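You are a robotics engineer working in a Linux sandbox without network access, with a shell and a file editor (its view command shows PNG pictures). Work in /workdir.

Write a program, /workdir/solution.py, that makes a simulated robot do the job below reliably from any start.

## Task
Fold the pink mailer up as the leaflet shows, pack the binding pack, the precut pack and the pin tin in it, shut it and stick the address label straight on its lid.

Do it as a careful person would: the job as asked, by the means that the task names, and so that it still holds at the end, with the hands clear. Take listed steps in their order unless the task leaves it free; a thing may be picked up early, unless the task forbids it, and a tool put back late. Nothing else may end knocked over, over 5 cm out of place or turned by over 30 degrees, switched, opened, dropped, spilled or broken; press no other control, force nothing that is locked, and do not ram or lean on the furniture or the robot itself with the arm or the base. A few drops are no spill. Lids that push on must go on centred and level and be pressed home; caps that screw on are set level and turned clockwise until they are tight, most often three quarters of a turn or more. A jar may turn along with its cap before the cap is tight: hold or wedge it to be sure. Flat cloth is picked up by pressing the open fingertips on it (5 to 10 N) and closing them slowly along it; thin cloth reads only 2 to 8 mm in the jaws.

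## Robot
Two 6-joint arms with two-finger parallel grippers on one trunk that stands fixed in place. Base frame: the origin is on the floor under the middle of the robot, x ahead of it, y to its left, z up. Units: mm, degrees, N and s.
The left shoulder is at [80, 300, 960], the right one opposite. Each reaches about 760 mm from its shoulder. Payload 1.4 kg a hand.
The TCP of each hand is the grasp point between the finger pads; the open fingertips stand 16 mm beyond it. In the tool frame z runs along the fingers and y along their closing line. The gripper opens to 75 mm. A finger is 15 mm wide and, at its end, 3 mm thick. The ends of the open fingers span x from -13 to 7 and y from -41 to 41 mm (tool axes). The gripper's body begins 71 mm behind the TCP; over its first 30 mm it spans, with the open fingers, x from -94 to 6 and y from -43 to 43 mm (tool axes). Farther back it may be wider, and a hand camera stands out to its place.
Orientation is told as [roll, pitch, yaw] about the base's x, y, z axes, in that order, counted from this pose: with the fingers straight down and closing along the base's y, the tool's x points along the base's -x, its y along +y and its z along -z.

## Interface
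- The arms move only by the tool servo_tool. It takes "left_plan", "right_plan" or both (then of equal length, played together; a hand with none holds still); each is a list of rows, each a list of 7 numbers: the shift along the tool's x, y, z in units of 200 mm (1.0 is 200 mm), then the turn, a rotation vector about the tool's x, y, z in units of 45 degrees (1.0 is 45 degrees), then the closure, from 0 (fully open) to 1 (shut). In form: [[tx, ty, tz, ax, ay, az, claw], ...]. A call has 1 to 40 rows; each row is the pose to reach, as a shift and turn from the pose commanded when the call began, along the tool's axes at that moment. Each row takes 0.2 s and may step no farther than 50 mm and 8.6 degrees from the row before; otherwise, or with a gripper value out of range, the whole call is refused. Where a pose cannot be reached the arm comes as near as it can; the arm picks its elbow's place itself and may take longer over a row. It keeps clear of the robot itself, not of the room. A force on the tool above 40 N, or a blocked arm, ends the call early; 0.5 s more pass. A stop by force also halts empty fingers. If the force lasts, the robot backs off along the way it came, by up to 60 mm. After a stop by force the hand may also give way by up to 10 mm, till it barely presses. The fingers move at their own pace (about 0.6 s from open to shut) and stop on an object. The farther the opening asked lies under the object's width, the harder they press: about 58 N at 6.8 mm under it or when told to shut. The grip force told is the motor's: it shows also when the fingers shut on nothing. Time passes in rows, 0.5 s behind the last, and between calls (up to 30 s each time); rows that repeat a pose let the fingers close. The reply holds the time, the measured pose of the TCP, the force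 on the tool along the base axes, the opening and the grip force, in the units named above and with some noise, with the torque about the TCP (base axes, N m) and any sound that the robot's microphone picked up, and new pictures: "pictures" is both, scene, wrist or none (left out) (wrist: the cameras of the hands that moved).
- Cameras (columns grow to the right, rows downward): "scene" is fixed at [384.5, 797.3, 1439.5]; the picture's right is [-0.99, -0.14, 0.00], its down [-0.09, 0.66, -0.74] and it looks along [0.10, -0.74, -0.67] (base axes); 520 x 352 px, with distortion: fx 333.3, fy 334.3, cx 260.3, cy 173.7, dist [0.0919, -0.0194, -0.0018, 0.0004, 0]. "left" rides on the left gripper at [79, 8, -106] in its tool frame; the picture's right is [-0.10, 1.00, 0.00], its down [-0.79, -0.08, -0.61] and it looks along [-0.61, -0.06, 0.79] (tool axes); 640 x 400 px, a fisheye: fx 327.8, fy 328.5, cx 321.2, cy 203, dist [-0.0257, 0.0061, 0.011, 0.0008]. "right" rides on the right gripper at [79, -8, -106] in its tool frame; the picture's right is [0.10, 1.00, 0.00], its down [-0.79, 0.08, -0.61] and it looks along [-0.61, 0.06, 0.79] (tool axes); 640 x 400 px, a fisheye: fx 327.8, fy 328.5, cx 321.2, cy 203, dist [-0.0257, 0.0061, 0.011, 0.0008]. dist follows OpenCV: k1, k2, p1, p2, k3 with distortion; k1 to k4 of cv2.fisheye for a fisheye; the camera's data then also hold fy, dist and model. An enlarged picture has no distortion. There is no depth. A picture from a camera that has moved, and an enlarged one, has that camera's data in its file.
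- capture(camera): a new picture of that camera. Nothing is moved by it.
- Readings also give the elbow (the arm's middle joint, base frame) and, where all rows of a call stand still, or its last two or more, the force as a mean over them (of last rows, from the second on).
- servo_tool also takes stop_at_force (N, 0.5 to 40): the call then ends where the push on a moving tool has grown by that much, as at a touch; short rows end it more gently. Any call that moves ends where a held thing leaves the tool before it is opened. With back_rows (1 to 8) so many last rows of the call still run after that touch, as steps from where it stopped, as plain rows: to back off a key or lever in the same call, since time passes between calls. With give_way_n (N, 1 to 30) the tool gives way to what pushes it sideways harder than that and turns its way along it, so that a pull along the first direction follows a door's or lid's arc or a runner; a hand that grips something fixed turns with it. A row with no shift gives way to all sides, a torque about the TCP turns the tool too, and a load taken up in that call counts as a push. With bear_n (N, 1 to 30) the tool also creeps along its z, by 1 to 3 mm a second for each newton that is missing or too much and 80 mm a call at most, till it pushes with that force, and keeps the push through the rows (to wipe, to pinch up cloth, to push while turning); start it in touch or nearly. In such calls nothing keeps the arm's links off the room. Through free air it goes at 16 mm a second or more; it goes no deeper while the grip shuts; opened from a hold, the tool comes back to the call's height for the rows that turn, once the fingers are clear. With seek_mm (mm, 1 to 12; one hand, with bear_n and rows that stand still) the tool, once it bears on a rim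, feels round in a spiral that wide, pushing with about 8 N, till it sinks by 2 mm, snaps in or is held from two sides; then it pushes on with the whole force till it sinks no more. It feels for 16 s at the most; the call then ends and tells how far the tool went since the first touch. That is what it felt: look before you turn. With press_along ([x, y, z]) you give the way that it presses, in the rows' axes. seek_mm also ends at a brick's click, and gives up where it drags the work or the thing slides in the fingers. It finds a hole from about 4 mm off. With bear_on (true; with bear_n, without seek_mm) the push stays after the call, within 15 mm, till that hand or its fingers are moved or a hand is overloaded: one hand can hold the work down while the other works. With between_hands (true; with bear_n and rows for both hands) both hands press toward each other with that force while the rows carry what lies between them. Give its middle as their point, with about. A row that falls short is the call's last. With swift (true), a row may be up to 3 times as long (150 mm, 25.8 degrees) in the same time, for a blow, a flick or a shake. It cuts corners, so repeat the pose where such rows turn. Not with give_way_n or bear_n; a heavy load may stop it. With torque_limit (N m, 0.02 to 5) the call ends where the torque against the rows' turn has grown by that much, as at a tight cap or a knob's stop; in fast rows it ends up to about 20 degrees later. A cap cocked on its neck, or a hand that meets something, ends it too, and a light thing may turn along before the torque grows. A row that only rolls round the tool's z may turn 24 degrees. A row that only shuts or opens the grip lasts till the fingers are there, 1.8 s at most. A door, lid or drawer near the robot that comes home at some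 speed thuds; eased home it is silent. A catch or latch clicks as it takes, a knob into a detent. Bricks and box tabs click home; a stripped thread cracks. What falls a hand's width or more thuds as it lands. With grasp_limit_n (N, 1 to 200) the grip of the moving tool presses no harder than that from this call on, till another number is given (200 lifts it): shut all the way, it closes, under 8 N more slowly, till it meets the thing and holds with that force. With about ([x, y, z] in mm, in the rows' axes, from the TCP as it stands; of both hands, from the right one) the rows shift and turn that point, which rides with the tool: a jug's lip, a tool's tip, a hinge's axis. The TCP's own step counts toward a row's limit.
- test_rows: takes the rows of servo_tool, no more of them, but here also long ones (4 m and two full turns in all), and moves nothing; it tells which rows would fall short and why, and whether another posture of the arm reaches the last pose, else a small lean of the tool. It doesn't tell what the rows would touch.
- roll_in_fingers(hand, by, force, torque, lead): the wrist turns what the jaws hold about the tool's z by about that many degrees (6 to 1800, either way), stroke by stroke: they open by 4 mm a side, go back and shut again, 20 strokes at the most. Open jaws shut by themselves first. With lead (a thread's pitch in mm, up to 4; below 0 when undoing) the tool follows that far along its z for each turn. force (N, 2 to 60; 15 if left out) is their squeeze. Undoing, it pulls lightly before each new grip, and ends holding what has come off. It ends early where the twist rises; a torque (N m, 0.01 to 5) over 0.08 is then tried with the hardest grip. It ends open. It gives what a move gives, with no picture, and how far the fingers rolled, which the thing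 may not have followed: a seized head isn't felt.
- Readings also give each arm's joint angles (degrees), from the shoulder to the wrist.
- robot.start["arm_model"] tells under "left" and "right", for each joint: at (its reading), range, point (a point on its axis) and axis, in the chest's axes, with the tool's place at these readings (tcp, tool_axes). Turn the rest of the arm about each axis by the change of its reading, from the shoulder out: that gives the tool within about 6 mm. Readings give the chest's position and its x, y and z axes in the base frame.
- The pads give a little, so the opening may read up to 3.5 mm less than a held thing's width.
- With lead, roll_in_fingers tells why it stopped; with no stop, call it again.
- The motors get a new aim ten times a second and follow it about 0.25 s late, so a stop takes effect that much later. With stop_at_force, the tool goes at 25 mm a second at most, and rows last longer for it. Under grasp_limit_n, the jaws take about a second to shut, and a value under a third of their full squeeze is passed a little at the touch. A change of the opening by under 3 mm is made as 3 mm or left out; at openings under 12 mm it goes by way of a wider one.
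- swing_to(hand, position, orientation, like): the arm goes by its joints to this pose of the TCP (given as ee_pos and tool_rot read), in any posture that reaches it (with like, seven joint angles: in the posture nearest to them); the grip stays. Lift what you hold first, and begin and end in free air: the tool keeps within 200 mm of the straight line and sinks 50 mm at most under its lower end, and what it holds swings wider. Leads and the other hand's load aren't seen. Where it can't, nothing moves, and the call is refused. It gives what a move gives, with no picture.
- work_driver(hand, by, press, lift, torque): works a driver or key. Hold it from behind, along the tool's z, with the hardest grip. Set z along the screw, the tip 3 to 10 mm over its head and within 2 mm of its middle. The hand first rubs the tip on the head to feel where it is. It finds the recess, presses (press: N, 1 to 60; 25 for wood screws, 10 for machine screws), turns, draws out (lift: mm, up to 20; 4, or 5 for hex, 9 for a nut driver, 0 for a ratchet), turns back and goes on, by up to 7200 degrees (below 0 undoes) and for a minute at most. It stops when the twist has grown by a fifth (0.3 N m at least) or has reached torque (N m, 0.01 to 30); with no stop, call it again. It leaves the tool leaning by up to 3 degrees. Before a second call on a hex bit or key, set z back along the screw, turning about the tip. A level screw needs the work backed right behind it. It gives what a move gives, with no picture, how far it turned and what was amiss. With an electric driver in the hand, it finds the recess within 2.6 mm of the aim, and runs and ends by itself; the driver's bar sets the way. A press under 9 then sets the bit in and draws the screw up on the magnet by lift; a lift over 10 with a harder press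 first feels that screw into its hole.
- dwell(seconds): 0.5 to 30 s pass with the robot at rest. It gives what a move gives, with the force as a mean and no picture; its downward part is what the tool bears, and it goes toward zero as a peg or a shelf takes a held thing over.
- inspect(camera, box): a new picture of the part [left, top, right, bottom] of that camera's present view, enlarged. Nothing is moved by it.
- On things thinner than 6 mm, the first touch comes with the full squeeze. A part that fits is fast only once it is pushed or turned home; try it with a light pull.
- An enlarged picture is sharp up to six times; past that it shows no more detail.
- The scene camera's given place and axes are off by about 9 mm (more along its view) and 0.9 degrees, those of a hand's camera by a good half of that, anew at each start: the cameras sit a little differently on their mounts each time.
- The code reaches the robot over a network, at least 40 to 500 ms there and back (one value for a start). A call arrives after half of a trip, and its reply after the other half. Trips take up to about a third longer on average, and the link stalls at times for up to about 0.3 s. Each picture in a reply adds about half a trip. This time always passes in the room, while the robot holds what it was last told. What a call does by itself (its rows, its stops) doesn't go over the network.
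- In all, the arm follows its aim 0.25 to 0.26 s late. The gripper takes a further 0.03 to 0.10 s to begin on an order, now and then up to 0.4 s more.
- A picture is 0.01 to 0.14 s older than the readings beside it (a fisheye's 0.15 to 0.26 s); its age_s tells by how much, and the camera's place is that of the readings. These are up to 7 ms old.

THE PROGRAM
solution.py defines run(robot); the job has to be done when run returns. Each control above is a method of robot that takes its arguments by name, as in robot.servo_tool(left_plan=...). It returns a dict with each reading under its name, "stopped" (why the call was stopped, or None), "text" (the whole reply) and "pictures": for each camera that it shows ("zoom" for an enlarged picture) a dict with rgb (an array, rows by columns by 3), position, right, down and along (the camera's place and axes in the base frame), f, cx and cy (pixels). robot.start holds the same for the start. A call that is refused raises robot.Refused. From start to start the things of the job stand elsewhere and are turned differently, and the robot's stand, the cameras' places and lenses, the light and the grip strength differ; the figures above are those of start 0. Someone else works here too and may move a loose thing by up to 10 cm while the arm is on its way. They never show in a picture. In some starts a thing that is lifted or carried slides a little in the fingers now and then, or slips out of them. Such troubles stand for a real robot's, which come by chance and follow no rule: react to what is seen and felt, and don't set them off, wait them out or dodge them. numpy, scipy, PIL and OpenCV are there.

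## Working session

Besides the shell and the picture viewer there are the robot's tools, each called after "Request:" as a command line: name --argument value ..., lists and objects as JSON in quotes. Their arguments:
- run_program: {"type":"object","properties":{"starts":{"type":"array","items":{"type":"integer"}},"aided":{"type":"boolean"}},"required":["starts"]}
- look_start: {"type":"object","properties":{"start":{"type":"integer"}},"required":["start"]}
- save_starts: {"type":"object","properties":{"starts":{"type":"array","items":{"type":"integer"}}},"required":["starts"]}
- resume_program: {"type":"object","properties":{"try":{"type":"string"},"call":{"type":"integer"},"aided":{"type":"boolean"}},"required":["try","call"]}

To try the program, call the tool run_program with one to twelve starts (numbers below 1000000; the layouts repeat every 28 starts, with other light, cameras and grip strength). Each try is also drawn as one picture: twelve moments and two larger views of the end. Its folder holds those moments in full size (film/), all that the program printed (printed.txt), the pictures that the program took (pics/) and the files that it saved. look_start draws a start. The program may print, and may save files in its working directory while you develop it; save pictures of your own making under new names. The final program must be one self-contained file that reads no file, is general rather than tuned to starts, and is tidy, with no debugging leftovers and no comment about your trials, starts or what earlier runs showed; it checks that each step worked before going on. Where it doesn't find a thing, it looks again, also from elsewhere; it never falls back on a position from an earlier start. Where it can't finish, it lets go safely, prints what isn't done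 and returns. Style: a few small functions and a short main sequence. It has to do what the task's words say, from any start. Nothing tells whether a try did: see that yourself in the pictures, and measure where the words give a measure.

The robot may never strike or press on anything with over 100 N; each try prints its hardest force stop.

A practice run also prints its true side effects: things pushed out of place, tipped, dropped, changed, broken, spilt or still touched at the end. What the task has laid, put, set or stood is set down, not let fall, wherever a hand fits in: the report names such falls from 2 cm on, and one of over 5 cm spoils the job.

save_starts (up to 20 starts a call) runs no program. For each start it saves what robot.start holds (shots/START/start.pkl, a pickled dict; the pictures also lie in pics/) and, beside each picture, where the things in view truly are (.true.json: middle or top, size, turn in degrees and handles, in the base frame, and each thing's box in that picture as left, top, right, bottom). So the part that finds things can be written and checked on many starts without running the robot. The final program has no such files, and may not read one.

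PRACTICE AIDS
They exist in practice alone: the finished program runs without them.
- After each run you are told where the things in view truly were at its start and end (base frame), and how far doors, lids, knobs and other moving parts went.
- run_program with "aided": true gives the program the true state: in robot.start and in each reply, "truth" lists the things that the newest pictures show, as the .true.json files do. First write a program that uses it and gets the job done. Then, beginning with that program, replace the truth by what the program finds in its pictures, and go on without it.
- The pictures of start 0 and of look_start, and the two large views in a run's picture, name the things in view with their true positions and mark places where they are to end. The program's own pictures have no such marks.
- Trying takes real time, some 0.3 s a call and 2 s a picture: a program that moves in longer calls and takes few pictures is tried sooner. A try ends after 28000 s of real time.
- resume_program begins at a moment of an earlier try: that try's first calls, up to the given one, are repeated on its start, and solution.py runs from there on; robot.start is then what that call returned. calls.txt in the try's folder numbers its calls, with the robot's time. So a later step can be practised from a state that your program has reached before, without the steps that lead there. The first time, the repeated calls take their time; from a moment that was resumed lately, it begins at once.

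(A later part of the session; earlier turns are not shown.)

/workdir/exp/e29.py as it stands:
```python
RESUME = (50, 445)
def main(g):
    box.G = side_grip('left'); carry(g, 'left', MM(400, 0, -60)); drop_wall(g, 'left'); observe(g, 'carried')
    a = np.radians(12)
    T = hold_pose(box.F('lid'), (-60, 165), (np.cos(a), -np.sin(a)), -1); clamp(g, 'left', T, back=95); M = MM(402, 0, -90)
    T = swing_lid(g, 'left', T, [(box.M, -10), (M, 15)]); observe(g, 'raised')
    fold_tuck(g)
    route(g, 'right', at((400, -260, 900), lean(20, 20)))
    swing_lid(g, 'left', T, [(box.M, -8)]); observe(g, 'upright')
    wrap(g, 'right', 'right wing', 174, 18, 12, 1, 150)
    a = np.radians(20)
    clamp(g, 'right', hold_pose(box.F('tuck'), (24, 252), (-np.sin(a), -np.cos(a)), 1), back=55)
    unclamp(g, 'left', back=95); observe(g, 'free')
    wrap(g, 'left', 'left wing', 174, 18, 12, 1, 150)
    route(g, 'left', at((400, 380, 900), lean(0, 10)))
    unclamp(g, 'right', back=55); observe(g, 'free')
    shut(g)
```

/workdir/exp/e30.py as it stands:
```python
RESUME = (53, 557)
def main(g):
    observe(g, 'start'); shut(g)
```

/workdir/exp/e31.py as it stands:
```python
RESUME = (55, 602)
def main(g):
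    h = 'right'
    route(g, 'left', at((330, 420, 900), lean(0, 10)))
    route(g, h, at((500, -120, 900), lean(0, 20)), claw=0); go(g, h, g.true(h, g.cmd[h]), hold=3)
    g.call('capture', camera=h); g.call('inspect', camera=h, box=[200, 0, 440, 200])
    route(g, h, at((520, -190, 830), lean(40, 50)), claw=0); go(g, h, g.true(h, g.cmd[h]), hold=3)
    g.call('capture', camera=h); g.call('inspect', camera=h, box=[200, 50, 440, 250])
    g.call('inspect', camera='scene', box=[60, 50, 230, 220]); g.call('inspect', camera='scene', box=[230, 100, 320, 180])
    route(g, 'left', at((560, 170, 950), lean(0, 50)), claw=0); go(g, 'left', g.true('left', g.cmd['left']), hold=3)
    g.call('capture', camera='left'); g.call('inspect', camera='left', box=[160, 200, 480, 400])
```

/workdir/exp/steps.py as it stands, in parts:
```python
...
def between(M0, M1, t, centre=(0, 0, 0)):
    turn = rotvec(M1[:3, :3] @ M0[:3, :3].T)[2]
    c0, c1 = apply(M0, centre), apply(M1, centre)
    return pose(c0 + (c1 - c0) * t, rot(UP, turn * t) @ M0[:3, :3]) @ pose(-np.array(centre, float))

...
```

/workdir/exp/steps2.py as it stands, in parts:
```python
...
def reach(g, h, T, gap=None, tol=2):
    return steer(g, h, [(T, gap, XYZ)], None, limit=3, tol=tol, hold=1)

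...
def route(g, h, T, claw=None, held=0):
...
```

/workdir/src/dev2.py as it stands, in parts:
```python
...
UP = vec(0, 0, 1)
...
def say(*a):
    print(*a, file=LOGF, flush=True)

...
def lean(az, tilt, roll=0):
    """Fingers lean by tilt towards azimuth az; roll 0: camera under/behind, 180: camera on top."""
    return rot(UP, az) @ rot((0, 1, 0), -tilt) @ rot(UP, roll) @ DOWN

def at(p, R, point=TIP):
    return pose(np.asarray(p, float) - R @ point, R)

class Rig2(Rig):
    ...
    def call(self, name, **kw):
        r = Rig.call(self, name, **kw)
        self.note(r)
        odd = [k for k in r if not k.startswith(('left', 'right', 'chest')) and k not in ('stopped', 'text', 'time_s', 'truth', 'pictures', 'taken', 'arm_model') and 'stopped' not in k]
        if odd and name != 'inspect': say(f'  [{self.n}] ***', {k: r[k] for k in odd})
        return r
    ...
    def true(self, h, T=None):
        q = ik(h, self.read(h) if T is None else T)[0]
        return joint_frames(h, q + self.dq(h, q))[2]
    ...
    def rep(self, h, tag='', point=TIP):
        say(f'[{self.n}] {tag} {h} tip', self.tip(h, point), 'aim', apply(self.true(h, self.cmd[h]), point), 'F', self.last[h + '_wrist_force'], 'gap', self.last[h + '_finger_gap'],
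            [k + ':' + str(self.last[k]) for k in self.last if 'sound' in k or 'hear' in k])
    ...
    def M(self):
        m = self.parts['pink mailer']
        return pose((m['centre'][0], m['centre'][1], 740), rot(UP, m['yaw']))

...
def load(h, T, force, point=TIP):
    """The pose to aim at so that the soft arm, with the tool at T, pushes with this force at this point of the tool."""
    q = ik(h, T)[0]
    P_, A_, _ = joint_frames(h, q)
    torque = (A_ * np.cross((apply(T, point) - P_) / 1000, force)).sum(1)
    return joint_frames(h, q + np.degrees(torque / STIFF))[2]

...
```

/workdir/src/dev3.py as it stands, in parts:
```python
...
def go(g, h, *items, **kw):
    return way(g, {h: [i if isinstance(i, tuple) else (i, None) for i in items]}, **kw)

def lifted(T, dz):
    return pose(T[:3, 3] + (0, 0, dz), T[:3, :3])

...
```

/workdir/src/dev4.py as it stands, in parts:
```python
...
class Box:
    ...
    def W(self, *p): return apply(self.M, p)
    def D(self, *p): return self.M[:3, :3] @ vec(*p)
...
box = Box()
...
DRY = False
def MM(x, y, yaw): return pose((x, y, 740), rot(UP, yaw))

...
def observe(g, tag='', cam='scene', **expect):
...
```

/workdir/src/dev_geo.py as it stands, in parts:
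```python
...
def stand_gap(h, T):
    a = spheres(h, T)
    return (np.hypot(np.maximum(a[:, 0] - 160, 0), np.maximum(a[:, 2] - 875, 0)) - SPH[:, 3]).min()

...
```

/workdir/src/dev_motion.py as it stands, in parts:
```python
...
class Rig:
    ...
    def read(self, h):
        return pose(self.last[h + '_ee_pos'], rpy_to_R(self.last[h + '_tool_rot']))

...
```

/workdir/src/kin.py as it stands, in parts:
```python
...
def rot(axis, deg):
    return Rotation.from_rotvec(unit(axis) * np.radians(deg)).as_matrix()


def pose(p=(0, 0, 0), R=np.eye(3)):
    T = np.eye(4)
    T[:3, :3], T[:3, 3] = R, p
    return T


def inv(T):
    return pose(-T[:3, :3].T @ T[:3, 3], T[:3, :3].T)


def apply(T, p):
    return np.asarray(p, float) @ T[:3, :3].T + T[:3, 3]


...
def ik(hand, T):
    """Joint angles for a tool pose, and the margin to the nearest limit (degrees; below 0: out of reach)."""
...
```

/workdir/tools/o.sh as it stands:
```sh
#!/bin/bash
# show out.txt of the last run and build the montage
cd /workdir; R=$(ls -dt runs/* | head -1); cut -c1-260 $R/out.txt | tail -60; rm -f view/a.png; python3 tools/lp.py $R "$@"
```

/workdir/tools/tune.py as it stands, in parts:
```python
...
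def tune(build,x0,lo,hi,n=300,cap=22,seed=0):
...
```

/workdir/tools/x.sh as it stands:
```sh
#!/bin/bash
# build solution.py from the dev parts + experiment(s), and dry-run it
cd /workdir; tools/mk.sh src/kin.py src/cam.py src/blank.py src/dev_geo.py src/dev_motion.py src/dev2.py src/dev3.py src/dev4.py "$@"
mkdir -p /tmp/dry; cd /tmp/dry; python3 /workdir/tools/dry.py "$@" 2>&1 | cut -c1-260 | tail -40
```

View /workdir/view/a.png

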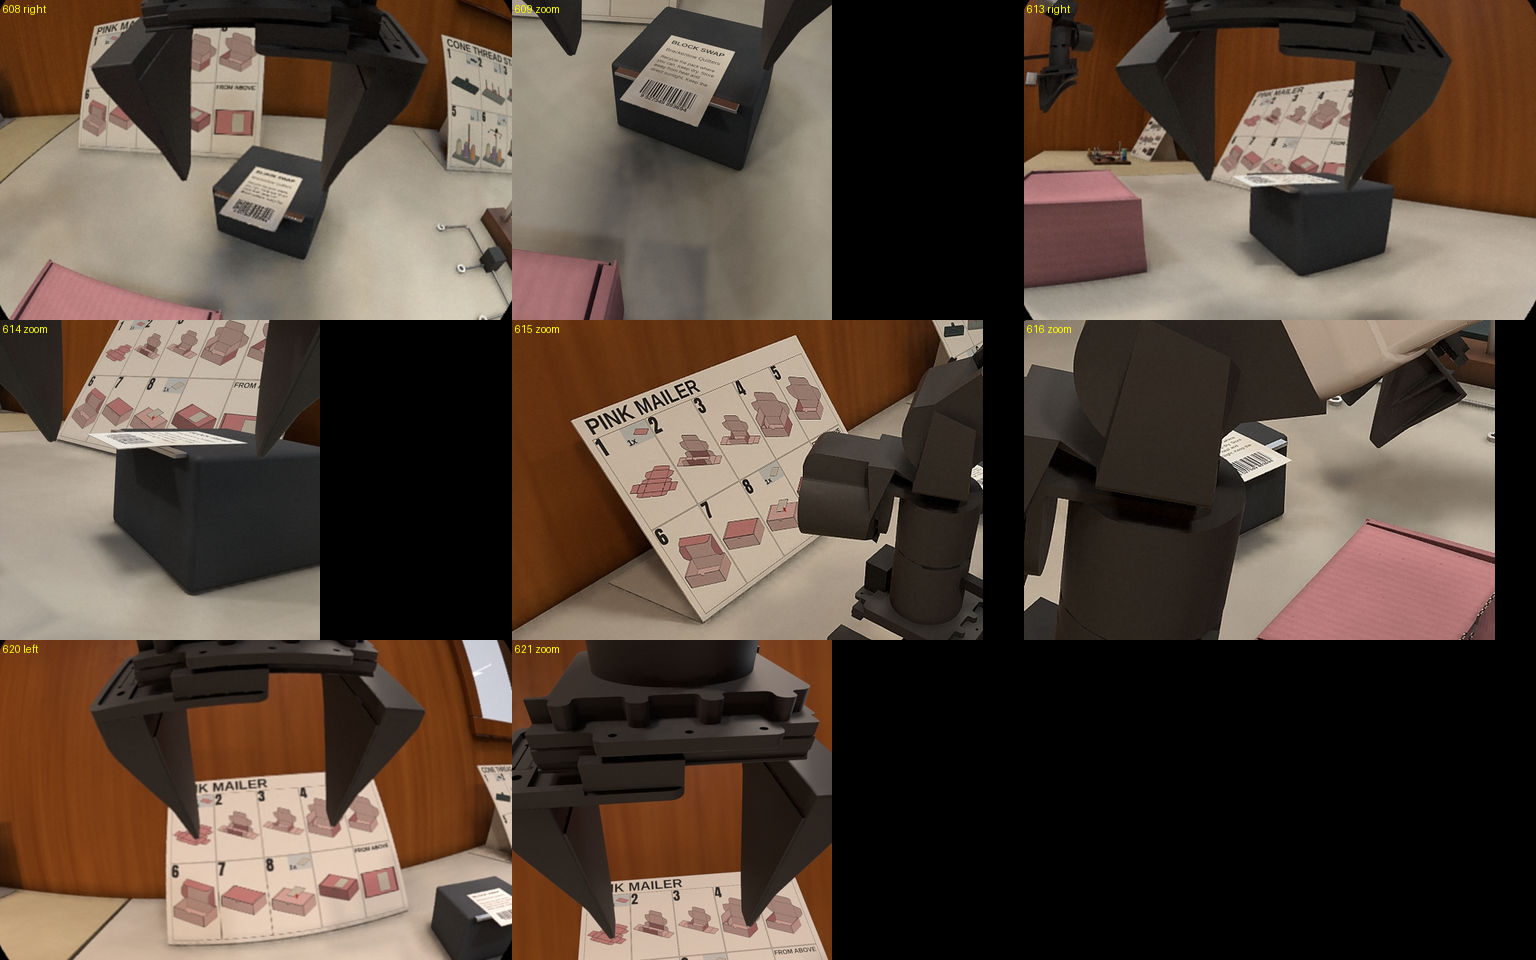

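```bash
cd /workdir
cat > tools/truths.py <<'EOF'
import pickle,json,glob
def truth(s):
    P={}
    for f in glob.glob(f'/workdir/shots/{s}/pics/*.true.json'):
        d=json.load(open(f))
        for t in (d if isinstance(d,list) else next(v for v in d.values() if isinstance(v,list) and v and isinstance(v[0],dict))): P[t['name']]=t
    return P
EOF
cat > /tmp/t5.py <<'EOF'
exec(open('/workdir/tools/tune.py').read()); exec(open('/workdir/tools/truths.py').read())
for s in range(28):
    P=truth(s); L=P.get('address label'); m=P.get('pink mailer'); lf=P.get('mailer leaflet')
    row=f"{s:2d} M {[int(c) for c in m['centre'][:2]]} {int(m['yaw'])} " if m else f'{s} no mailer '
    for k in ('binding pack','precut pack','pin tin'):
        row+=f"{k[:3]} {[int(c) for c in P[k]['centre'][:2]]} " if k in P else '- '
    if lf: row+=f"leaf {[int(c) for c in lf['centre'][:2]]} "
    if L:
        F=pose(L['centre'],rot(UP,L['yaw'])); p=apply(F,(0,-33,0)); row+=f"L {[int(c) for c in L['centre'][:2]]} {int(L['yaw'])} |"
        for tilt in (70,80):
            for roll in (90,-90):
                T=at(p,lean(L['yaw']+90,tilt,roll)); row+=f" {ik('right',T)[1]:.0f}/{stand_gap('right',T):.0f}"
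    print(row)
print(lf)
EOF
python3 /tmp/t5.py
```

```text
 0 M [422, 185] -55 bin [431, -166] pre [394, 427] pin [560, 399] L [585, -149] -86 | 26/120 19/122 6/106 -1/108
 1 M [480, 1] 49 bin [279, -338] pre [478, 221] pin [502, 303] L [484, -406] -124 | 17/83 -2/33 -8/66 -27/15
 2 M [444, 93] -124 bin [422, -274] pre [611, 369] pin [495, 356] L [644, -234] -81 | 27/171 28/182 8/155 9/166
 3 M [418, 45] -67 bin [386, -327] pre [388, 339] pin [493, 286] L [609, -232] -79 | 20/137 23/155 1/124 3/141
 4 M [437, 52] -52 bin [590, -334] pre [613, 144] pin [562, 261] L [694, -376] -89 | 26/206 34/206 17/191 21/190
 5 M [442, -127] -95 bin [499, -459] pre [550, 180] pin [643, 91] L [668, -369] -89 | 26/192 34/193 12/177 16/176
 6 M [416, -35] -96 bin [692, -236] pre [578, 164] pin [446, 248] L [584, -418] -53 | -13/154 24/196 3/130 17/170
 7 M [409, 27] -96 bin [378, -269] pre [617, 316] pin [555, 191] L [594, -274] -126 | 33/196 3/148 28/173 13/130
 8 M [487, 9] 42 bin [484, -243] pre [506, 271] pin [510, 362] L [612, -223] -60 | 18/152 37/192 4/138 16/175
 9 M [302, 57] -106 bin [380, -232] pre [236, 280] pin [336, 408] L [502, -260] -116 | 35/91 8/46 8/70 -15/26
10 M [383, -60] -122 bin [276, -255] pre [306, 237] pin [412, 251] L [492, -374] -116 | 12/70 -4/31 -13/53 -29/14
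11 M [426, 197] -119 bin [483, -181] pre [360, 398] pin [560, 390] L [600, -227] -83 | 20/129 19/141 0/116 -0/128
12 M [424, 82] -65 bin [395, -293] pre [433, 389] pin [606, 345] L [552, -227] -129 | 24/186 -12/125 17/159 3/100
13 M [466, 172] -97 bin [446, -148] pre [662, 370] pin [565, 466] L [631, -138] -84 | 33/163 25/169 14/147 8/153
14 M [495, 171] -156 bin [400, -237] pre [354, 319] pin [478, 367] L [523, -287] -94 | 7/62 1/56 -16/46 -22/40
15 M [451, -2] -79 bin [588, -312] pre [455, 288] pin [690, 262] L [687, -320] -77 | 22/201 38/211 15/185 23/195
16 M [490, 19] 142 bin [330, -349] pre [334, 248] pin [481, 239] L [592, -363] -122 | 37/182 15/136 15/164 1/121
17 M [456, 154] -102 bin [488, -304] pre [680, 253] pin [621, 365] L [702, -219] -57 | 16/217 45/225 22/202 36/211
18 M [417, -24] -108 bin [514, -300] pre [312, 255] pin [404, 249] L [615, -317] -85 | 20/146 24/153 1/132 5/139
19 M [411, 90] -89 bin [485, -311] pre [427, 412] pin [625, 305] L [595, -123] -109 | 35/169 5/135 31/145 16/117
20 M [447, -48] -58 bin [345, -317] pre [384, 217] pin [476, 208] L [465, -429] -64 | -12/38 24/79 3/2 16/48
21 M [380, 23] -72 bin [491, -290] pre [364, 417] pin [412, 329] L [601, -290] -66 | 17/135 35/173 1/121 14/155
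22 M [410, 107] -94 bin [388, -349] pre [647, 327] pin [411, 309] L [641, -188] -118 | 35/200 4/183 30/179 15/163
23 M [380, -40] -61 bin [382, -390] pre [306, 197] pin [533, 89] L [494, -436] -64 | -8/57 25/101 6/28 18/73
24 M [418, -95] -96 bin [470, -377] pre [350, 247] pin [545, 120] L [575, -387] -123 | 33/169 16/120 11/152 -3/106
25 M [512, 158] 133 bin [526, -164] pre [539, 403] pin [719, 289] L [703, -185] -96 | 38/207 22/209 29/191 21/193
26 M [325, 30] -82 bin [300, -320] pre [403, 320] pin [500, 272] L [511, -244] -81 | 0/42 2/56 -23/26 -21/40
27 M [421, -76] -65 bin [416, -397] pre [631, 191] pin [471, 300] L [595, -379] -84 | 18/125 27/136 -2/111 7/122
None
```

```bash
cd /workdir && cat > exp/steps4.py <<'EOF'
def label(g, tag):
    observe(g, tag)
    if DRY: return
    t = g.parts['address label']; say('    label', t['centre'], t['yaw'], t['tilt'], t['size'], t['foot_top_z'], 'in box', apply(inv(box.M), t['centre']), t['yaw'] - box.yaw, 'feeder', g.parts['label feeder']['centre'])

def shove(g, h, M1):
    R = lambda M: M[:3, :3] @ lean(90 + 50, 0)
    T = lambda M: at(apply(M, (0, 0, 62)), R(M))
    route(g, h, lifted(T(box.M), 40), claw=0)
    go(g, h, T(box.M), load(h, T(box.M), (0, 0, -5)), step=10)
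    go(g, h, *[load(h, T(between(box.M, M1, t)), (0, 0, -5)) for t in np.linspace(0.1, 1, 10)], step=10, hold=1)
    go(g, h, T(M1), lifted(T(M1), 50), step=15); box.M = M1; observe(g, 'shoved')

def take_label(g, tilt=68, roll=90, h='right'):
    t = g.parts['address label']; F = pose(t['centre'], rot(UP, t['yaw']))
    T = at(apply(F, (0, -31, 0)), lean(t['yaw'] + 90, tilt, roll)); back = pose(-35 * F[:3, 1])
    route(g, h, lifted(back @ T, 45), claw=1 - 26 / 75)
    go(g, h, back @ T, step=15); reach(g, h, back @ T); reach(g, h, T); g.rep(h, 'at label'); g.call('capture', camera=h)
    T1 = g.true(h, g.cmd[h])
    go(g, h, (T1, 0), hold=6, grasp_limit_n=25); g.rep(h, 'gripped'); label(g, 'gripped'); g.call('capture', camera=h)
    for d in (10, 25, 50):
        go(g, h, lifted(pose(-0.4 * d * F[:3, 1]) @ T1, d), step=6, hold=1); g.rep(h, f'up {d}'); label(g, 'up')
    g.call('capture', camera=h)

def stick_label(g, tilt=68, roll=90, h='right', o='left'):
    M0 = box.M
    def T(z, tl, v=None):
        v = 45 - 76 * np.cos(np.arcsin(min(z, 60) / 76)) if v is None else v
        return at(apply(M0, (0, v, 62 + z)), lean(box.yaw + 90, tl, roll))
    route(g, h, T(70, tilt, -26), held=80); reach(g, h, T(45, tilt, -26)); label(g, 'over'); g.call('capture', camera=h); g.call('capture', camera=o)
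    for z, tl in ((35, tilt), (27, tilt), (20, tilt + 3), (13, tilt + 7), (8, tilt + 10)):
        reach(g, h, T(z, tl)); label(g, f'z {z}')
    P = lambda u, v: at(apply(M0, (u, v, 62)), lean(box.yaw + 30, 15, 0))
    route(g, o, lifted(P(0, 25), 50), claw=1); go(g, o, P(0, 25), load(o, P(0, 25), (0, 0, -6)), step=10, hold=2); label(g, 'pressed')
    T1 = g.true(h, g.cmd[h])
    go(g, h, (T1, 6), hold=3); label(g, 'opened'); g.call('capture', camera=h)
    for d in (10, 25, 50): go(g, h, pose(box.D(0, -d, 0)) @ T1, step=6, hold=1); g.rep(h); label(g, f'out {d}')
    route(g, h, at((350, -300, 900), lean(0, 20)))
    go(g, o, P(0, 25), lifted(P(0, 25), 20), step=10)
    for u, v in ((0, 0), (0, -30), (18, -35), (-18, -35), (18, 35), (-18, 35)):
        go(g, o, lifted(P(u, v), 20), P(u, v), load(o, P(u, v), (0, 0, -6)), step=10, hold=2); go(g, o, P(u, v), lifted(P(u, v), 20), step=10)
    go(g, o, lifted(P(0, 0), 70), hold=3); label(g, 'done'); g.call('capture', camera=o)
EOF
cat > exp/e32.py <<'EOF'
RESUME = (55, 602)
B = [230, 110, 370, 250]
def main(g):
    shove(g, 'right', MM(440, 0, -62))
    take_label(g); stick_label(g)
EOF
tools/x.sh exp/steps.py exp/steps2.py exp/steps3.py exp/steps4.py exp/e32.py
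```

```text
  UNREACHABLE right [ 40.  47.  28.  86.  88. -38.] -0.8842747838621392
   !! [603] line [4, 9, 33] right ik 2 q=[39. 62. 37. 84. 88. -9.]
   !! [605] line [4, 10] right ik 3 q=[39. 62. 39. 82. 88. -9.]
   !! [606] line [4, 11] right ik -1 q=[ 40.  74.  27.  83.  87. -38.]
   !! [607] line [4, 12] right ik -4 q=[ 40.  70.  20.  92.  88. -38.]
   !! [608] line [5, 17, 33] right ik -3 q=[ 40.  67.  21.  91.  88. -38.]
   !! [627] line [5, 32, 4] right stand 11
   !! [628] line [5, 32, 4] right stand -2
   !! [629] line [5, 32, 4] right ik 0 q=[ 52.  56. 140. -88. 114. -86.] right stand -5
   !! [633] line [5, 36] right ik -0 q=[ 52.  56. 140. -88. 114. -86.] right stand -5
  UNREACH right [ 55.2  53.5 144.1 -94.1 116.6 -83.9] -6.142945917586317
ABORT
```

```bash
cd /workdir && cat > /tmp/t6.py <<'EOF'
exec(open('/workdir/tools/tune.py').read())
for M in ((406,0,-90),(440,0,-60),(470,0,-60),(470,0,-45),(500,0,-60),(470,40,-50),(440,60,-45),(420,60,-45),(500,-50,-70),(530,0,-90)):
    box.M=MM(*M); row=str(M)
    for roll in (90,-90):
        for tl,z in ((55,45),(62,8),(70,8),(78,8)):
            T=at(box.W(0,-31,62+z),lean(box.yaw+90,tl,roll)); row+=f" {ik('right',T)[1]:4.0f}/{stand_gap('right',T):<4.0f}"
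        row+=' |'
    print(row)
EOF
python3 /tmp/t6.py
```

```text
(406, 0, -90)   40/68     34/26     28/11     22/-27  |  -14/68    -10/26     -4/4       7/-34  |
(440, 0, -60)   37/94     30/34     12/2      -6/-14  |   25/104    24/58      5/32    -13/20   |
(470, 0, -60)   38/108    33/52     15/25     -2/13   |   27/131    27/82     10/59     -6/48   |
(470, 0, -45)   25/116    25/64     10/41     -7/31   |   40/137    34/118    17/98     -0/88   |
(500, 0, -60)   36/125    35/75     18/51      2/40   |   28/153    28/109    16/87     -1/77   |
(470, 40, -50)   32/114    31/61     17/37      0/27   |   32/134    32/106    17/85      1/75   |
(440, 60, -45)   31/102    31/46     14/20     -2/9    |   34/109    33/93     16/72     -1/62   |
(420, 60, -45)   33/94     30/34     12/4      -5/-9   |   33/91     30/73     12/53     -5/43   |
(500, -50, -70)   41/122    35/69     17/44     -0/31   |   24/137    25/89     10/65     -7/54   |
(530, 0, -90)   49/160    44/112    40/87     31/72   |    1/152     5/104    10/79     14/65   |
```

```bash
cd /workdir && python3 - <<'EOF'
s=open('exp/steps4.py').read()
s=s.replace("tilt=68","tilt=60").replace("((35, tilt), (27, tilt), (20, tilt + 3), (13, tilt + 7), (8, tilt + 10))","((42, tilt), (35, tilt), (27, tilt), (20, tilt), (13, tilt), (7, tilt))").replace("T(70, tilt, -26), held=80); reach(g, h, T(45, tilt, -26))","T(85, tilt, -20), held=80); reach(g, h, T(55, tilt, -20))")
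open('exp/steps4.py','w').write(s)
EOF
sed -i '/shove/d' exp/e32.py; tools/x.sh exp/steps.py exp/steps2.py exp/steps3.py exp/steps4.py exp/e32.py
```

```text
   !! [632] line [4, 37] right stand 19
   !! [633] line [4, 37] right stand -3
   !! [634] line [4, 38, 33] right stand 20 arms -10
```

```bash
cd /workdir && python3 - <<'EOF'
s=open('exp/steps4.py').read()
s=s.replace("for d in (10, 25, 50): go(g, h, pose(box.D(0, -d, 0)) @ T1,","for d, e in ((10, 0), (22, 0), (28, 30), (28, 80)): go(g, h, pose(box.D(e, -d, e / 3)) @ T1,")
open('exp/steps4.py','w').write(s)
EOF
tools/x.sh exp/steps.py exp/steps2.py exp/steps3.py exp/steps4.py exp/e32.py
```

```text
   !! [633] line [4, 37] right stand 19
```

Request:
resume_program --try "055_start19" --call 602 --aided true

```text
start 19: the program ran to its end; ended at 1263 s after 77 calls; force stops 0; side effects: none; picture: runs/057_start19/film.png
truly, at the start (base frame, mm): pink mailer middle [411.0, 90.0, 741.0], turned -89.0 degrees; binding pack middle [485.0, -311.0, 748.0], turned 176.0 degrees; pink mailer inside top [415.0, 90.0, 742.0], turned -89.0 degrees; precut pack middle [427.0, 412.0, 748.0], turned -58.0 degrees; pin tin middle [625.0, 305.0, 748.0], turned 48.0 degrees; address label middle [595.0, -123.0, 815.0], turned -109.0 degrees; pink mailer left front ear middle [321.0, 205.0, 741.0], turned to -0.0 degrees (shut 90.0, open 0.0); pink mailer right front ear middle [324.0, -28.0, 741.0], turned to -0.0 degrees (shut 90.0, open 0.0); pink mailer left outer wall middle [409.0, 214.0, 741.0], turned to -0.0 degrees (shut 90.0, open 0.0); pink mailer left wall top middle [409.0, 247.0, 741.0], turned to 0.0 degrees (shut 90.0, open 0.0); pink mailer right wall top middle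 [413.0, -68.0, 741.0], turned to 0.0 degrees (shut 90.0, open 0.0); pink mailer right inner wall middle [413.0, -101.0, 741.0], turned to 0.0 degrees (shut 90.0, open 0.0); pink mailer front wall middle [321.0, 88.0, 741.0], turned to 0.0 degrees (shut 90.0, open 0.0); pink mailer right outer wall middle [412.0, -35.0, 741.0], turned to -0.0 degrees (shut 90.0, open 0.0); pink mailer left inner wall middle [408.0, 280.0, 741.0], turned to 0.0 degrees (shut 90.0, open 0.0); pink mailer left back ear middle [497.0, 208.0, 741.0], turned to 0.0 degrees (shut 90.0, open 0.0)
truly, at the end (base frame, mm): pink mailer middle [404.0, -5.0, 741.0], turned -92.0 degrees; address label middle [404.0, -3.0, 802.0], turned -91.0 degrees; pink mailer lid middle [404.0, -5.0, 801.0], turned to 91.0 degrees (shut 90.0, open 0.0); pink mailer left wall top middle [407.0, 86.0, 803.0], turned to 87.7 degrees (shut 90.0, open 0.0); pink mailer right wall top middle [401.0, -97.0, 803.0], turned to 88.3 degrees (shut 90.0, open 0.0); pink mailer tuck flap middle [348.0, -3.0, 771.0], turned to 88.6 degrees (shut 90.0, open 0.0); pink mailer back wall middle [462.0, -7.0, 772.0], turned to 91.1 degrees (shut 90.0, open 0.0); pink mailer front wall middle [346.0, -3.0, 772.0], turned to 89.3 degrees (shut 90.0, open 0.0); pink mailer left lid wing middle [406.0, 80.0, 778.0], turned to 90.0 degrees (shut 90.0, open 0.0); pink mailer right lid wing middle [401.0, -91.0, 778.0], turned to 88.9 degrees (shut 90.0, open 0.0); pink mailer left inner wall middle [407.0, 83.0, 773.0], turned to 91.8 degrees (shut 90.0, open 0.0); pink mailer left outer wall middle [407.0, 88.0, 772.0], turned to 89.6 degrees (shut 90.0, open 0.0); pink mailer right inner wall middle [402.0, -94.0, 773.0], turned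 to 91.2 degrees (shut 90.0, open 0.0); pink mailer left front ear middle [374.0, 87.0, 771.0], turned to 89.5 degrees (shut 90.0, open 0.0); pink mailer right outer wall middle [401.0, -99.0, 772.0], turned to 89.6 degrees (shut 90.0, open 0.0); label feeder middle [631.0, -135.0, 777.0], turned -109.0 degrees
truly, parts that move: pink mailer left front ear turns from 90 (shut) to 0 (open) degrees: -0 at the start, -0 to 89.5 on the way, 89.5 at the end; pink mailer right front ear turns from 90 (shut) to 0 (open) degrees: -0 at the start, -0 to 89.5 on the way, 89.5 at the end; pink mailer left outer wall turns from 90 (shut) to 0 (open) degrees: -0 at the start, -0 to 89.6 on the way, 89.6 at the end; pink mailer left wall top turns from 90 (shut) to 0 (open) degrees: 0 at the start, 0 to 87.8 on the way, 87.7 at the end; pink mailer right wall top turns from 90 (shut) to 0 (open) degrees: 0 at the start, 0 to 88.3 on the way, 88.3 at the end; pink mailer right inner wall turns from 90 (shut) to 0 (open) degrees: 0 at the start, 0 to 91.2 on the way, 91.2 at the end; pink mailer front wall turns from 90 (shut) to 0 (open) degrees: 0 at the start, 0 to 89.4 on the way, 89.3 at the end; pink mailer right outer wall turns from 90 (shut) to 0 (open) degrees: -0 at the start, -0 to 89.6 on the way, 89.6 at the end
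```

```bash
cd /workdir && tools/o.sh 7 0.36 | sed 's/tilt 0 .*lid=9[01][^e]*//'
```

```text
[609] at label right tip [ 566.6 -112.4  816. ] aim [ 567.1 -111.9  814.2] F [-0.2, -0.9, 1.9] gap 27.3 []
[611] gripped right tip [ 568.9 -112.6  826.8] aim [ 567.2 -111.9  814.2] F [-0.8, 0.4, 1.7] gap 0.4 []
[612] gripped [406, -4, 741] -91 e[-0.9 -0.5 -1. ] f[ 0.8  0.  -0.5]
    label [597.0, -124.0, 822.0] -109.0 0 [60.0, 90.0, 0.0] [815.0, 830.0] in box [116.6 193.1  82. ] -18.0 feeder [631.0, -135.0, 777.0]
[614] up 10 right tip [ 566.4 -113.2  828.3] aim [ 563.4 -110.6  824.2] F [3.7, 3.7, -1.9] gap 0.4 []
[615] up [406, -4, 741] -91 
    label [594.0, -124.0, 823.0] -109.0 0 [60.0, 90.0, 0.0] [815.0, 830.0] in box [116.7 190.1  83. ] -18.0 feeder [631.0, -135.0, 777.0]
[616] up 25 right tip [ 558.8 -112.3  838.5] aim [ 557.7 -108.6  839.2] F [2.0, 1.1, -0.7] gap 0.4 []
[617] up [406, -4, 741] -91 
    label [587.0, -125.0, 829.0] -109.0 16 [60.0, 90.0, 0.0] [815.0, 842.0] in box [117.8 183.1  89. ] -18.0 feeder [631.0, -135.0, 777.0]
[618] up 50 right tip [ 549.  -107.8  861.8] aim [ 548.3 -105.3  864.2] F [1.8, 0.9, -0.5] gap 0.4 []
[619] up [406, -4, 741] -91 
    label [572.0, -118.0, 841.0] -108.0 37 [60.0, 90.0, 0.0] [815.0, 867.0] in box [111.1 168.  101. ] -17.0 feeder [631.0, -135.0, 777.0]
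[625] over [406, -4, 741] -91 e[ 0.1 -0.7 -1.1] f[ 1.  -0.1 -0.8]
    label [408.0, 0.0, 836.0] -90.0 38 [60.0, 90.0, 0.0] [810.0, 863.0] in box [-4.   1.9 96. ] 1.0 feeder [631.0, -135.0, 777.0]
[630] z 42 [406, -4, 741] -91 e[ 0.6 -0.4 -0.8] f[ 1.1 -0.1 -0.9]
    label [411.0, 0.0, 826.0] -90.0 31 [60.0, 90.0, 0.0] [804.0, 849.0] in box [-4.1  4.9 86. ] 1.0 feeder [631.0, -135.0, 777.0]
[633] z 35 [406, -4, 741] -91 e[ 0.   0.1 -0.2] f[-0.   0.  -0.5]
    label [411.0, -2.0, 822.0] -90.0 24 [60.0, 90.0, 0.0] [804.0, 841.0] in box [-2.1  5.  82. ] 1.0 feeder [631.0, -135.0, 777.0]
[636] z 27 [406, -4, 741] -91 e[-0.3 -0.3 -1.2] f[-0.3 -0.1 -0.3]
    label [409.0, -2.0, 819.0] -90.0 18 [60.0, 90.0, 0.0] [804.0, 834.0] in box [-2.1  3.  79. ] 1.0 feeder [631.0, -135.0, 777.0]
[639] z 20 [406, -4, 741] -91 e[-0.  -0.3  0.3] f[-0.3 -0.1 -0.1]
    label [407.0, -2.0, 814.0] -90.0 8 [60.0, 90.0, 0.0] [804.0, 825.0] in box [-2.  1. 74.] 1.0 feeder [631.0, -135.0, 777.0]
[641] z 13 [406, -4, 741] -91 e[-0.8 -0.2 -1.1] f[-0.2 -0.  -0.1]
    label [406.0, -3.0, 810.0] -91.0 4 [60.0, 90.0, 0.0] [802.0, 819.0] in box [-1. -0. 70.] 0.0 feeder [631.0, -135.0, 777.0]
[646] z 7 [406, -4, 741] -91 e[-1.8 -0.9 -5.2] f[-0.1  0.  -3. ]
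    label [407.0, -2.0, 809.0] -91.0 2 [60.0, 90.0, 0.0] [801.0, 816.0] in box [-2.  1. 69.] 0.0 feeder [631.0, -135.0, 777.0]
[650] pressed [406, -4, 741] -91 
    label [407.0, -2.0, 809.0] -91.0 2 [60.0, 90.0, 0.0] [801.0, 816.0] in box [-2.  1. 69.] 0.0 feeder [631.0, -135.0, 777.0]
[652] opened [406, -4, 741] -91 
    label [405.0, -2.0, 805.0] -91.0 2 [60.0, 90.0, 0.0] [801.0, 809.0] in box [-2. -1. 65.] 0.0 feeder [631.0, -135.0, 777.0]
[654]  right tip [368.5  -1.6 809.7] aim [360.8  -4.2 797. ] F [1.5, 0.2, 1.7] gap 6.2 []
[655] out 10 [405, -4, 741] -93 
    label [405.0, -2.0, 803.0] -91.0 2 [60.0, 90.0, 0.0] [801.0, 805.0] in box [-2.  -0.1 63. ] 1.9999999999999858 feeder [631.0, -135.0, 777.0]
[656]  right tip [357.2  -1.7 809.2] aim [348.9  -3.2 797. ] F [2.6, 0.1, 1.3] gap 6.2 []
[657] out 22 [405, -4, 741] -93 
    label [405.0, -2.0, 803.0] -91.0 2 [60.0, 90.0, 0.0] [801.0, 805.0] in box [-2.  -0.1 63. ] 1.9999999999999858 feeder [631.0, -135.0, 777.0]
[658]  right tip [342.2 -28.3 806. ] aim [341.3 -32.9 807. ] F [1.2, 0.7, 0.5] gap 6.6 []
[659] out 28 [404, -5, 741] -92 
    label [404.0, -3.0, 803.0] -91.0 2 [60.0, 90.0, 0.0] [801.0, 805.0] in box [-2.  -0.1 63. ] 1.0 feeder [631.0, -135.0, 777.0]
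[660]  right tip [339.4 -83.6 822.4] aim [340.1 -83.4 823.7] F [-0.1, 1.0, -1.4] gap 6.6 []
[661] out 28 [404, -5, 741] -92 
    label [404.0, -3.0, 803.0] -91.0 2 [60.0, 90.0, 0.0] [801.0, 805.0] in box [-2.  -0.1 63. ] 1.0 feeder [631.0, -135.0, 777.0]
[678] done [404, -5, 741] -92 
    label [404.0, -3.0, 802.0] -91.0 2 [60.0, 90.0, 0.0] [800.0, 805.0] in box [-2.  -0.1 62. ] 1.0 feeder [631.0, -135.0, 777.0]
25 (1610, 576)
```

View /workdir/view/a.png

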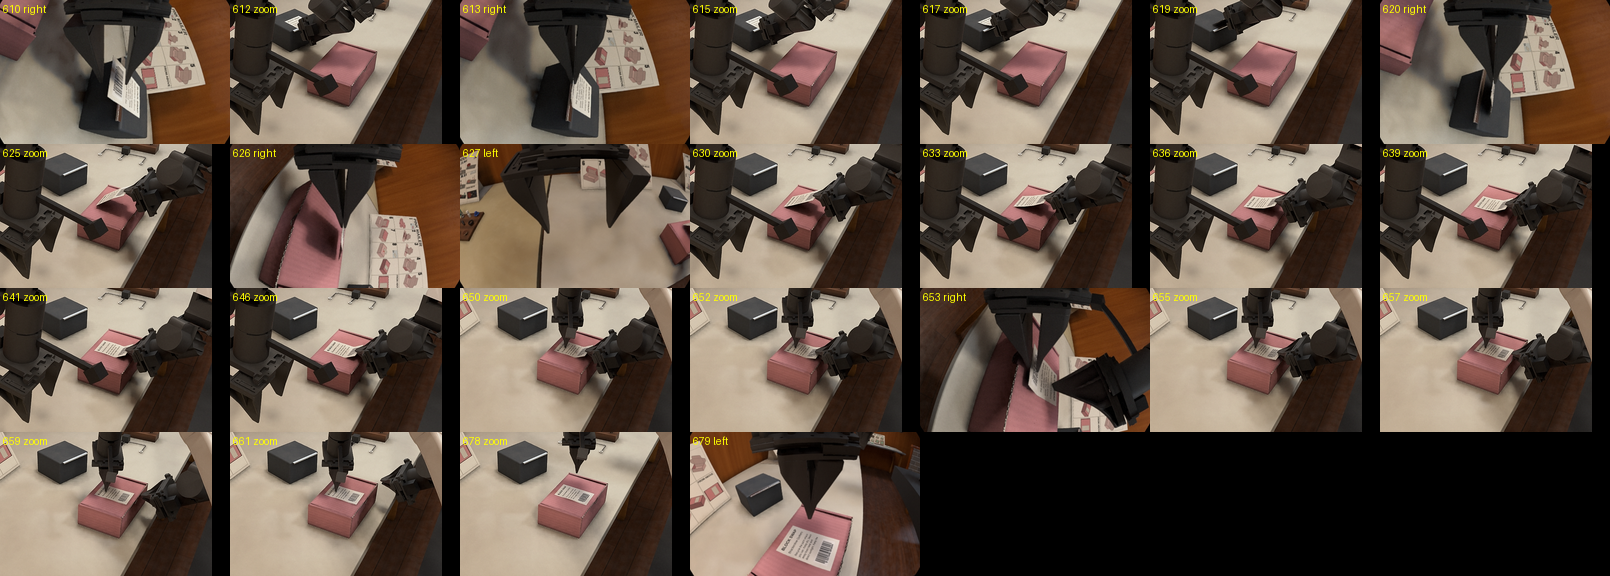

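```bash
cd /workdir
for r in runs/04[7-9]* runs/05*; do echo $r $(stat -c %y $r/solution.py | cut -c12-19) $(stat -c %y $r/out.txt | cut -c12-19) $(stat -c %y $r/film.png | cut -c12-19) $(ls -l --time-style=full-iso $r/pics | awk 'NR==2{print substr($7,1,8)}') $(wc -l < $r/calls.txt); done; ls -l --time-style=full-iso exp/e29.py exp/e30.py exp/e31.py exp/e32.py | cut -c30-; du -sh runs; df -h /workdir | tail -1; cat tools/fit0.py tools/mkcal.py; head -c 1200 exp/cal.py
```

```text
runs/047_start19 23:45:51 23:47:28 00:00:00 00:00:00 377
runs/048_start19 00:01:39 00:03:52 00:00:00 00:00:00 436
runs/049_start19 00:05:18 00:07:08 00:00:00 00:00:00 437
runs/050_start19 00:09:40 00:16:16 00:00:00 00:00:00 504
runs/051_start19 00:24:38 00:30:24 00:00:00 00:00:00 513
runs/052_start19 00:36:32 00:45:40 00:00:00 00:00:00 589
runs/053_start19 00:55:30 01:06:53 00:00:00 00:00:00 642
runs/054_start19 01:27:03 01:37:12 00:00:00 00:00:00 602
runs/055_start19 01:40:21 01:41:53 00:00:00 00:00:00 602
runs/056_start19 01:42:58 01:42:59 00:00:00 00:00:00 621
runs/057_start19 02:21:21 02:24:52 00:00:00 00:00:00 679
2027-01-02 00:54:46.731587289 +0000 exp/e29.py
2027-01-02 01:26:29.064990093 +0000 exp/e30.py
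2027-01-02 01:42:49.090687931 +0000 exp/e31.py
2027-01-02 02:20:56.003149127 +0000 exp/e32.py
999M	runs
/dev/vda        252G  2.5G   79G   4% /
exec(open('/workdir/tools/common.py').read())
from scipy.optimize import least_squares
HALF=np.array([(0,-110),(7,-113),(10,-120),(91,-120),(91,-119),(124,-119),(143,-105),(143,-66),(138,-60.5),(93,-60.5),(93,-58.5),(155.4,-58.5),(155.4,-56.5),(220,-54),
 (220,54),(155.4,56.5),(155.4,58.5),(93,58.5),(93,60.5),(138,60.5),(143,66),(143,105),(124,119),(91,119),(88,122),(100,128),(115,141),(128,158),(137,178),(137,214),(85,232),(81,235),(80,275),(76,285),(66,290),(0,290)],float)
def outline(H): return np.vstack([H,(H[::-1]*[-1,1])[1:-1]])
def samples(poly,step=4):
    P=[];N=[];I=[]
    for i,(a,b) in enumerate(zip(poly,np.roll(poly,-1,0))):
        L=np.linalg.norm(b-a);n=int(L/step)
        for k in range(n):
            P.append(a+(b-a)*(k+.5)/n);N.append(vec(b[1]-a[1],a[0]-b[0])/L);I.append((i,(k+.5)/n))
    return np.array(P),np.array(N),np.array(I)
def pinkness(rgb):
    f=cv2.GaussianBlur(rgb.astype(np.float32),(0,0),0.7)
    return (f[...,0]+f[...,2]-2*f[...,1])/(f.sum(2)+30), f.max(2)
def measure(v,M,P,N,k,pk,val):
    P3=apply(M,np.c_[P,0*P[:,0]]);Q3=apply(M,np.c_[P+np.c_[-N[:,1],N[:,0]],0*P[:,0]])
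    a=v.project(P3);t=v.project(Q3)-a;t/=np.linalg.norm(t,axis=1)[:,None]
    n=np.c_[t[:,1],-t[:,0]];n*=np.sign(((v.project(apply(M,np.c_[P+N,0*P[:,0]]))-a)*n).sum(1))[:,None]
    s=np.arange(-k-2,k+2.01,.5);uv=a[:,None]+s[None,:,None]*n[:,None]
    pr=v.sample(pk,uv);vv=v.sample(val,uv)
    g=pr[:,:-8]-pr[:,8:];g2=pr[:,3:-5]-pr[:,5:-3]
    j=(g+g2).argmax(1);ii=np.arange(len(P));jj=np.clip(j,1,g.shape[1]-2)
    G=g+g2;den=G[ii,jj-1]-2*G[ii,jj]+G[ii,jj+1];off=0.5*(G[ii,jj-1]-G[ii,jj+1])/np.minimum(den,-1e-6)
    d=s[4:-4][jj]+.5*np.clip(off,-1,1)
    ok=(g[ii,j]>0.08)&(vv[ii,jj+8]>90)&(vv[ii,jj]>90)&(j==jj)&(a[:,0]>5)&(a[:,0]<v.rgb.shape[1]-5)&(a[:,1]>5)&(a[:,1]<v.rgb.shape[0]-5)
    return P3,a+d[:,None]*n,n,ok
def nudge(x): return pose(x[:3],Rotation.from_rotvec(np.radians(x[3:6])).as_matrix())
def fit(v,M,H=HALF):
    P,N,I=samples(outline(H));pk,val=pinkness(v.rgb)
    for k in (25,18,12,8,5,3,3):
        P3,m,n,ok=measure(v,M,P,N,k,pk,val);T0=v.T.copy()
        def res(x): return ((v.pixels(apply(inv(T0@nudge(x)),P3[ok]))-m[ok])*n[ok]).sum(1)
        o=least_squares(res,np.zeros(6),loss='cauchy',f_scale=max(k/5,.5));v.T=T0@nudge(o.x)
    return I[ok],m[ok],n[ok],np.median(abs(o.fun))
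def draw(v,M,H=HALF):
    P,N,I=samples(outline(H),2);im=v.rgb.copy()
    for p in v.project(apply(M,np.c_[P,0*P[:,0]])):
        if 0<=p[0]<im.shape[1]-1 and 0<=p[1]<im.shape[0]-1: im[int(p[1]+.5),int(p[0]+.5)]=(0,255,0)
    return im[::-1,::-1]
if __name__=='__main__':
    L=load(5);M=pose((418,45,742),rot((0,0,1),-67));ims=[];D=[]
    for n,name,kw,r,cmd in L:
        for h in SIDE:
            if h in (r.get('pictures') or {}) and n<25:
                v=View(r['pictures'][h]);T0=v.T.copy();I,m,nn,e=fit(v,M)
                tool=pose(r[h+'_ee_pos'],rpy_to_R(r[h+'_tool_rot']));E=v.T@inv(T0)
                print(n,h,len(I),round(e,2),'tcp err',apply(E,tool[:3,3])-tool[:3,3],'rot base',rotvec(E[:3,:3]),'rot tool',tool[:3,:3].T@rotvec(E[:3,:3]),np.delete(r[h+'_joint angles'],2))
                ims.append(draw(v,M))
    Image.fromarray(np.vstack([np.hstack(ims[i:i+3]) for i in (0,6)])).save('view/a.png')
exec(open('/workdir/tools/fit0.py').read().split("if __name__")[0])
D,H,ex=pickle.load(open('calib2.pkl','rb'))
out={}
for run in ('006_start3','006_start19'):
  for h in SIDE:
    S=[d for d in D if d['run']==run and d['h']==h]
    for d in S: d['q']=ik(h,d['tool'])[0]; d['C']=inv(d['tool'])@d['T0']
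    Q0=vec(35,35,90,45,90,0)
    def res(x,raw=False):
        o=[]
        for d in S:
            T=joint_frames(h,d['q']+x[:6]+x[12:18]*np.radians(d['q']-Q0))[2]@d['C']@nudge(x[6:12])
            o.append(np.r_[apply(T@inv(d['C']),(0,0,0))-apply(d['v'].T@inv(d['C']),(0,0,0)),3*rotvec(T[:3,:3]@d['v'].T[:3,:3].T)])
        return np.array(o) if raw else np.r_[np.ravel(o),x/np.r_[[3]*6,[3]*3,[.7]*3,[1]*6]]
    o=least_squares(res,np.zeros(18),max_nfev=5);r=res(o.x,True)
    print(run,h,r.std(0),o.x)
    out[int(run.split('start')[1]),h]=np.round(o.x,2).tolist()
    print(np.mean([d['C'] for d in S],0).round(4).tolist())
open('exp/cal.py','w').write('\nCALS = '+repr(out)+'\n')

CALS = {(3, 'left'): [0.69, -0.24, 0.77, -0.99, 2.11, 0.85, -1.5, 5.56, 3.26, -0.3, -0.36, -0.08, -0.44, -0.34, -0.53, -0.65, 0.0, -0.1], (3, 'right'): [0.1, 1.4, -2.43, 3.65, 2.06, -0.18, 4.05, -2.45, -3.02, 0.1, 0.02, -0.57, -0.75, 0.18, 0.61, -0.2, -0.37, -0.06], (19, 'left'): [-0.07, -2.62, 4.16, -3.94, -0.95, 1.03, 3.52, 1.72, 2.41, -0.89, 0.8, 0.05, 0.45, -0.51, -1.87, -1.79, -0.32, -0.04], (19, 'right'): [1.87, -1.96, 3.68, -5.39, 2.3, 1.5, -1.77, 1.75, -1.24, -0.13, 0.6, 0.81, 0.67, -1.68, -2.11, -0.53, -0.18, -0.04]}
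```

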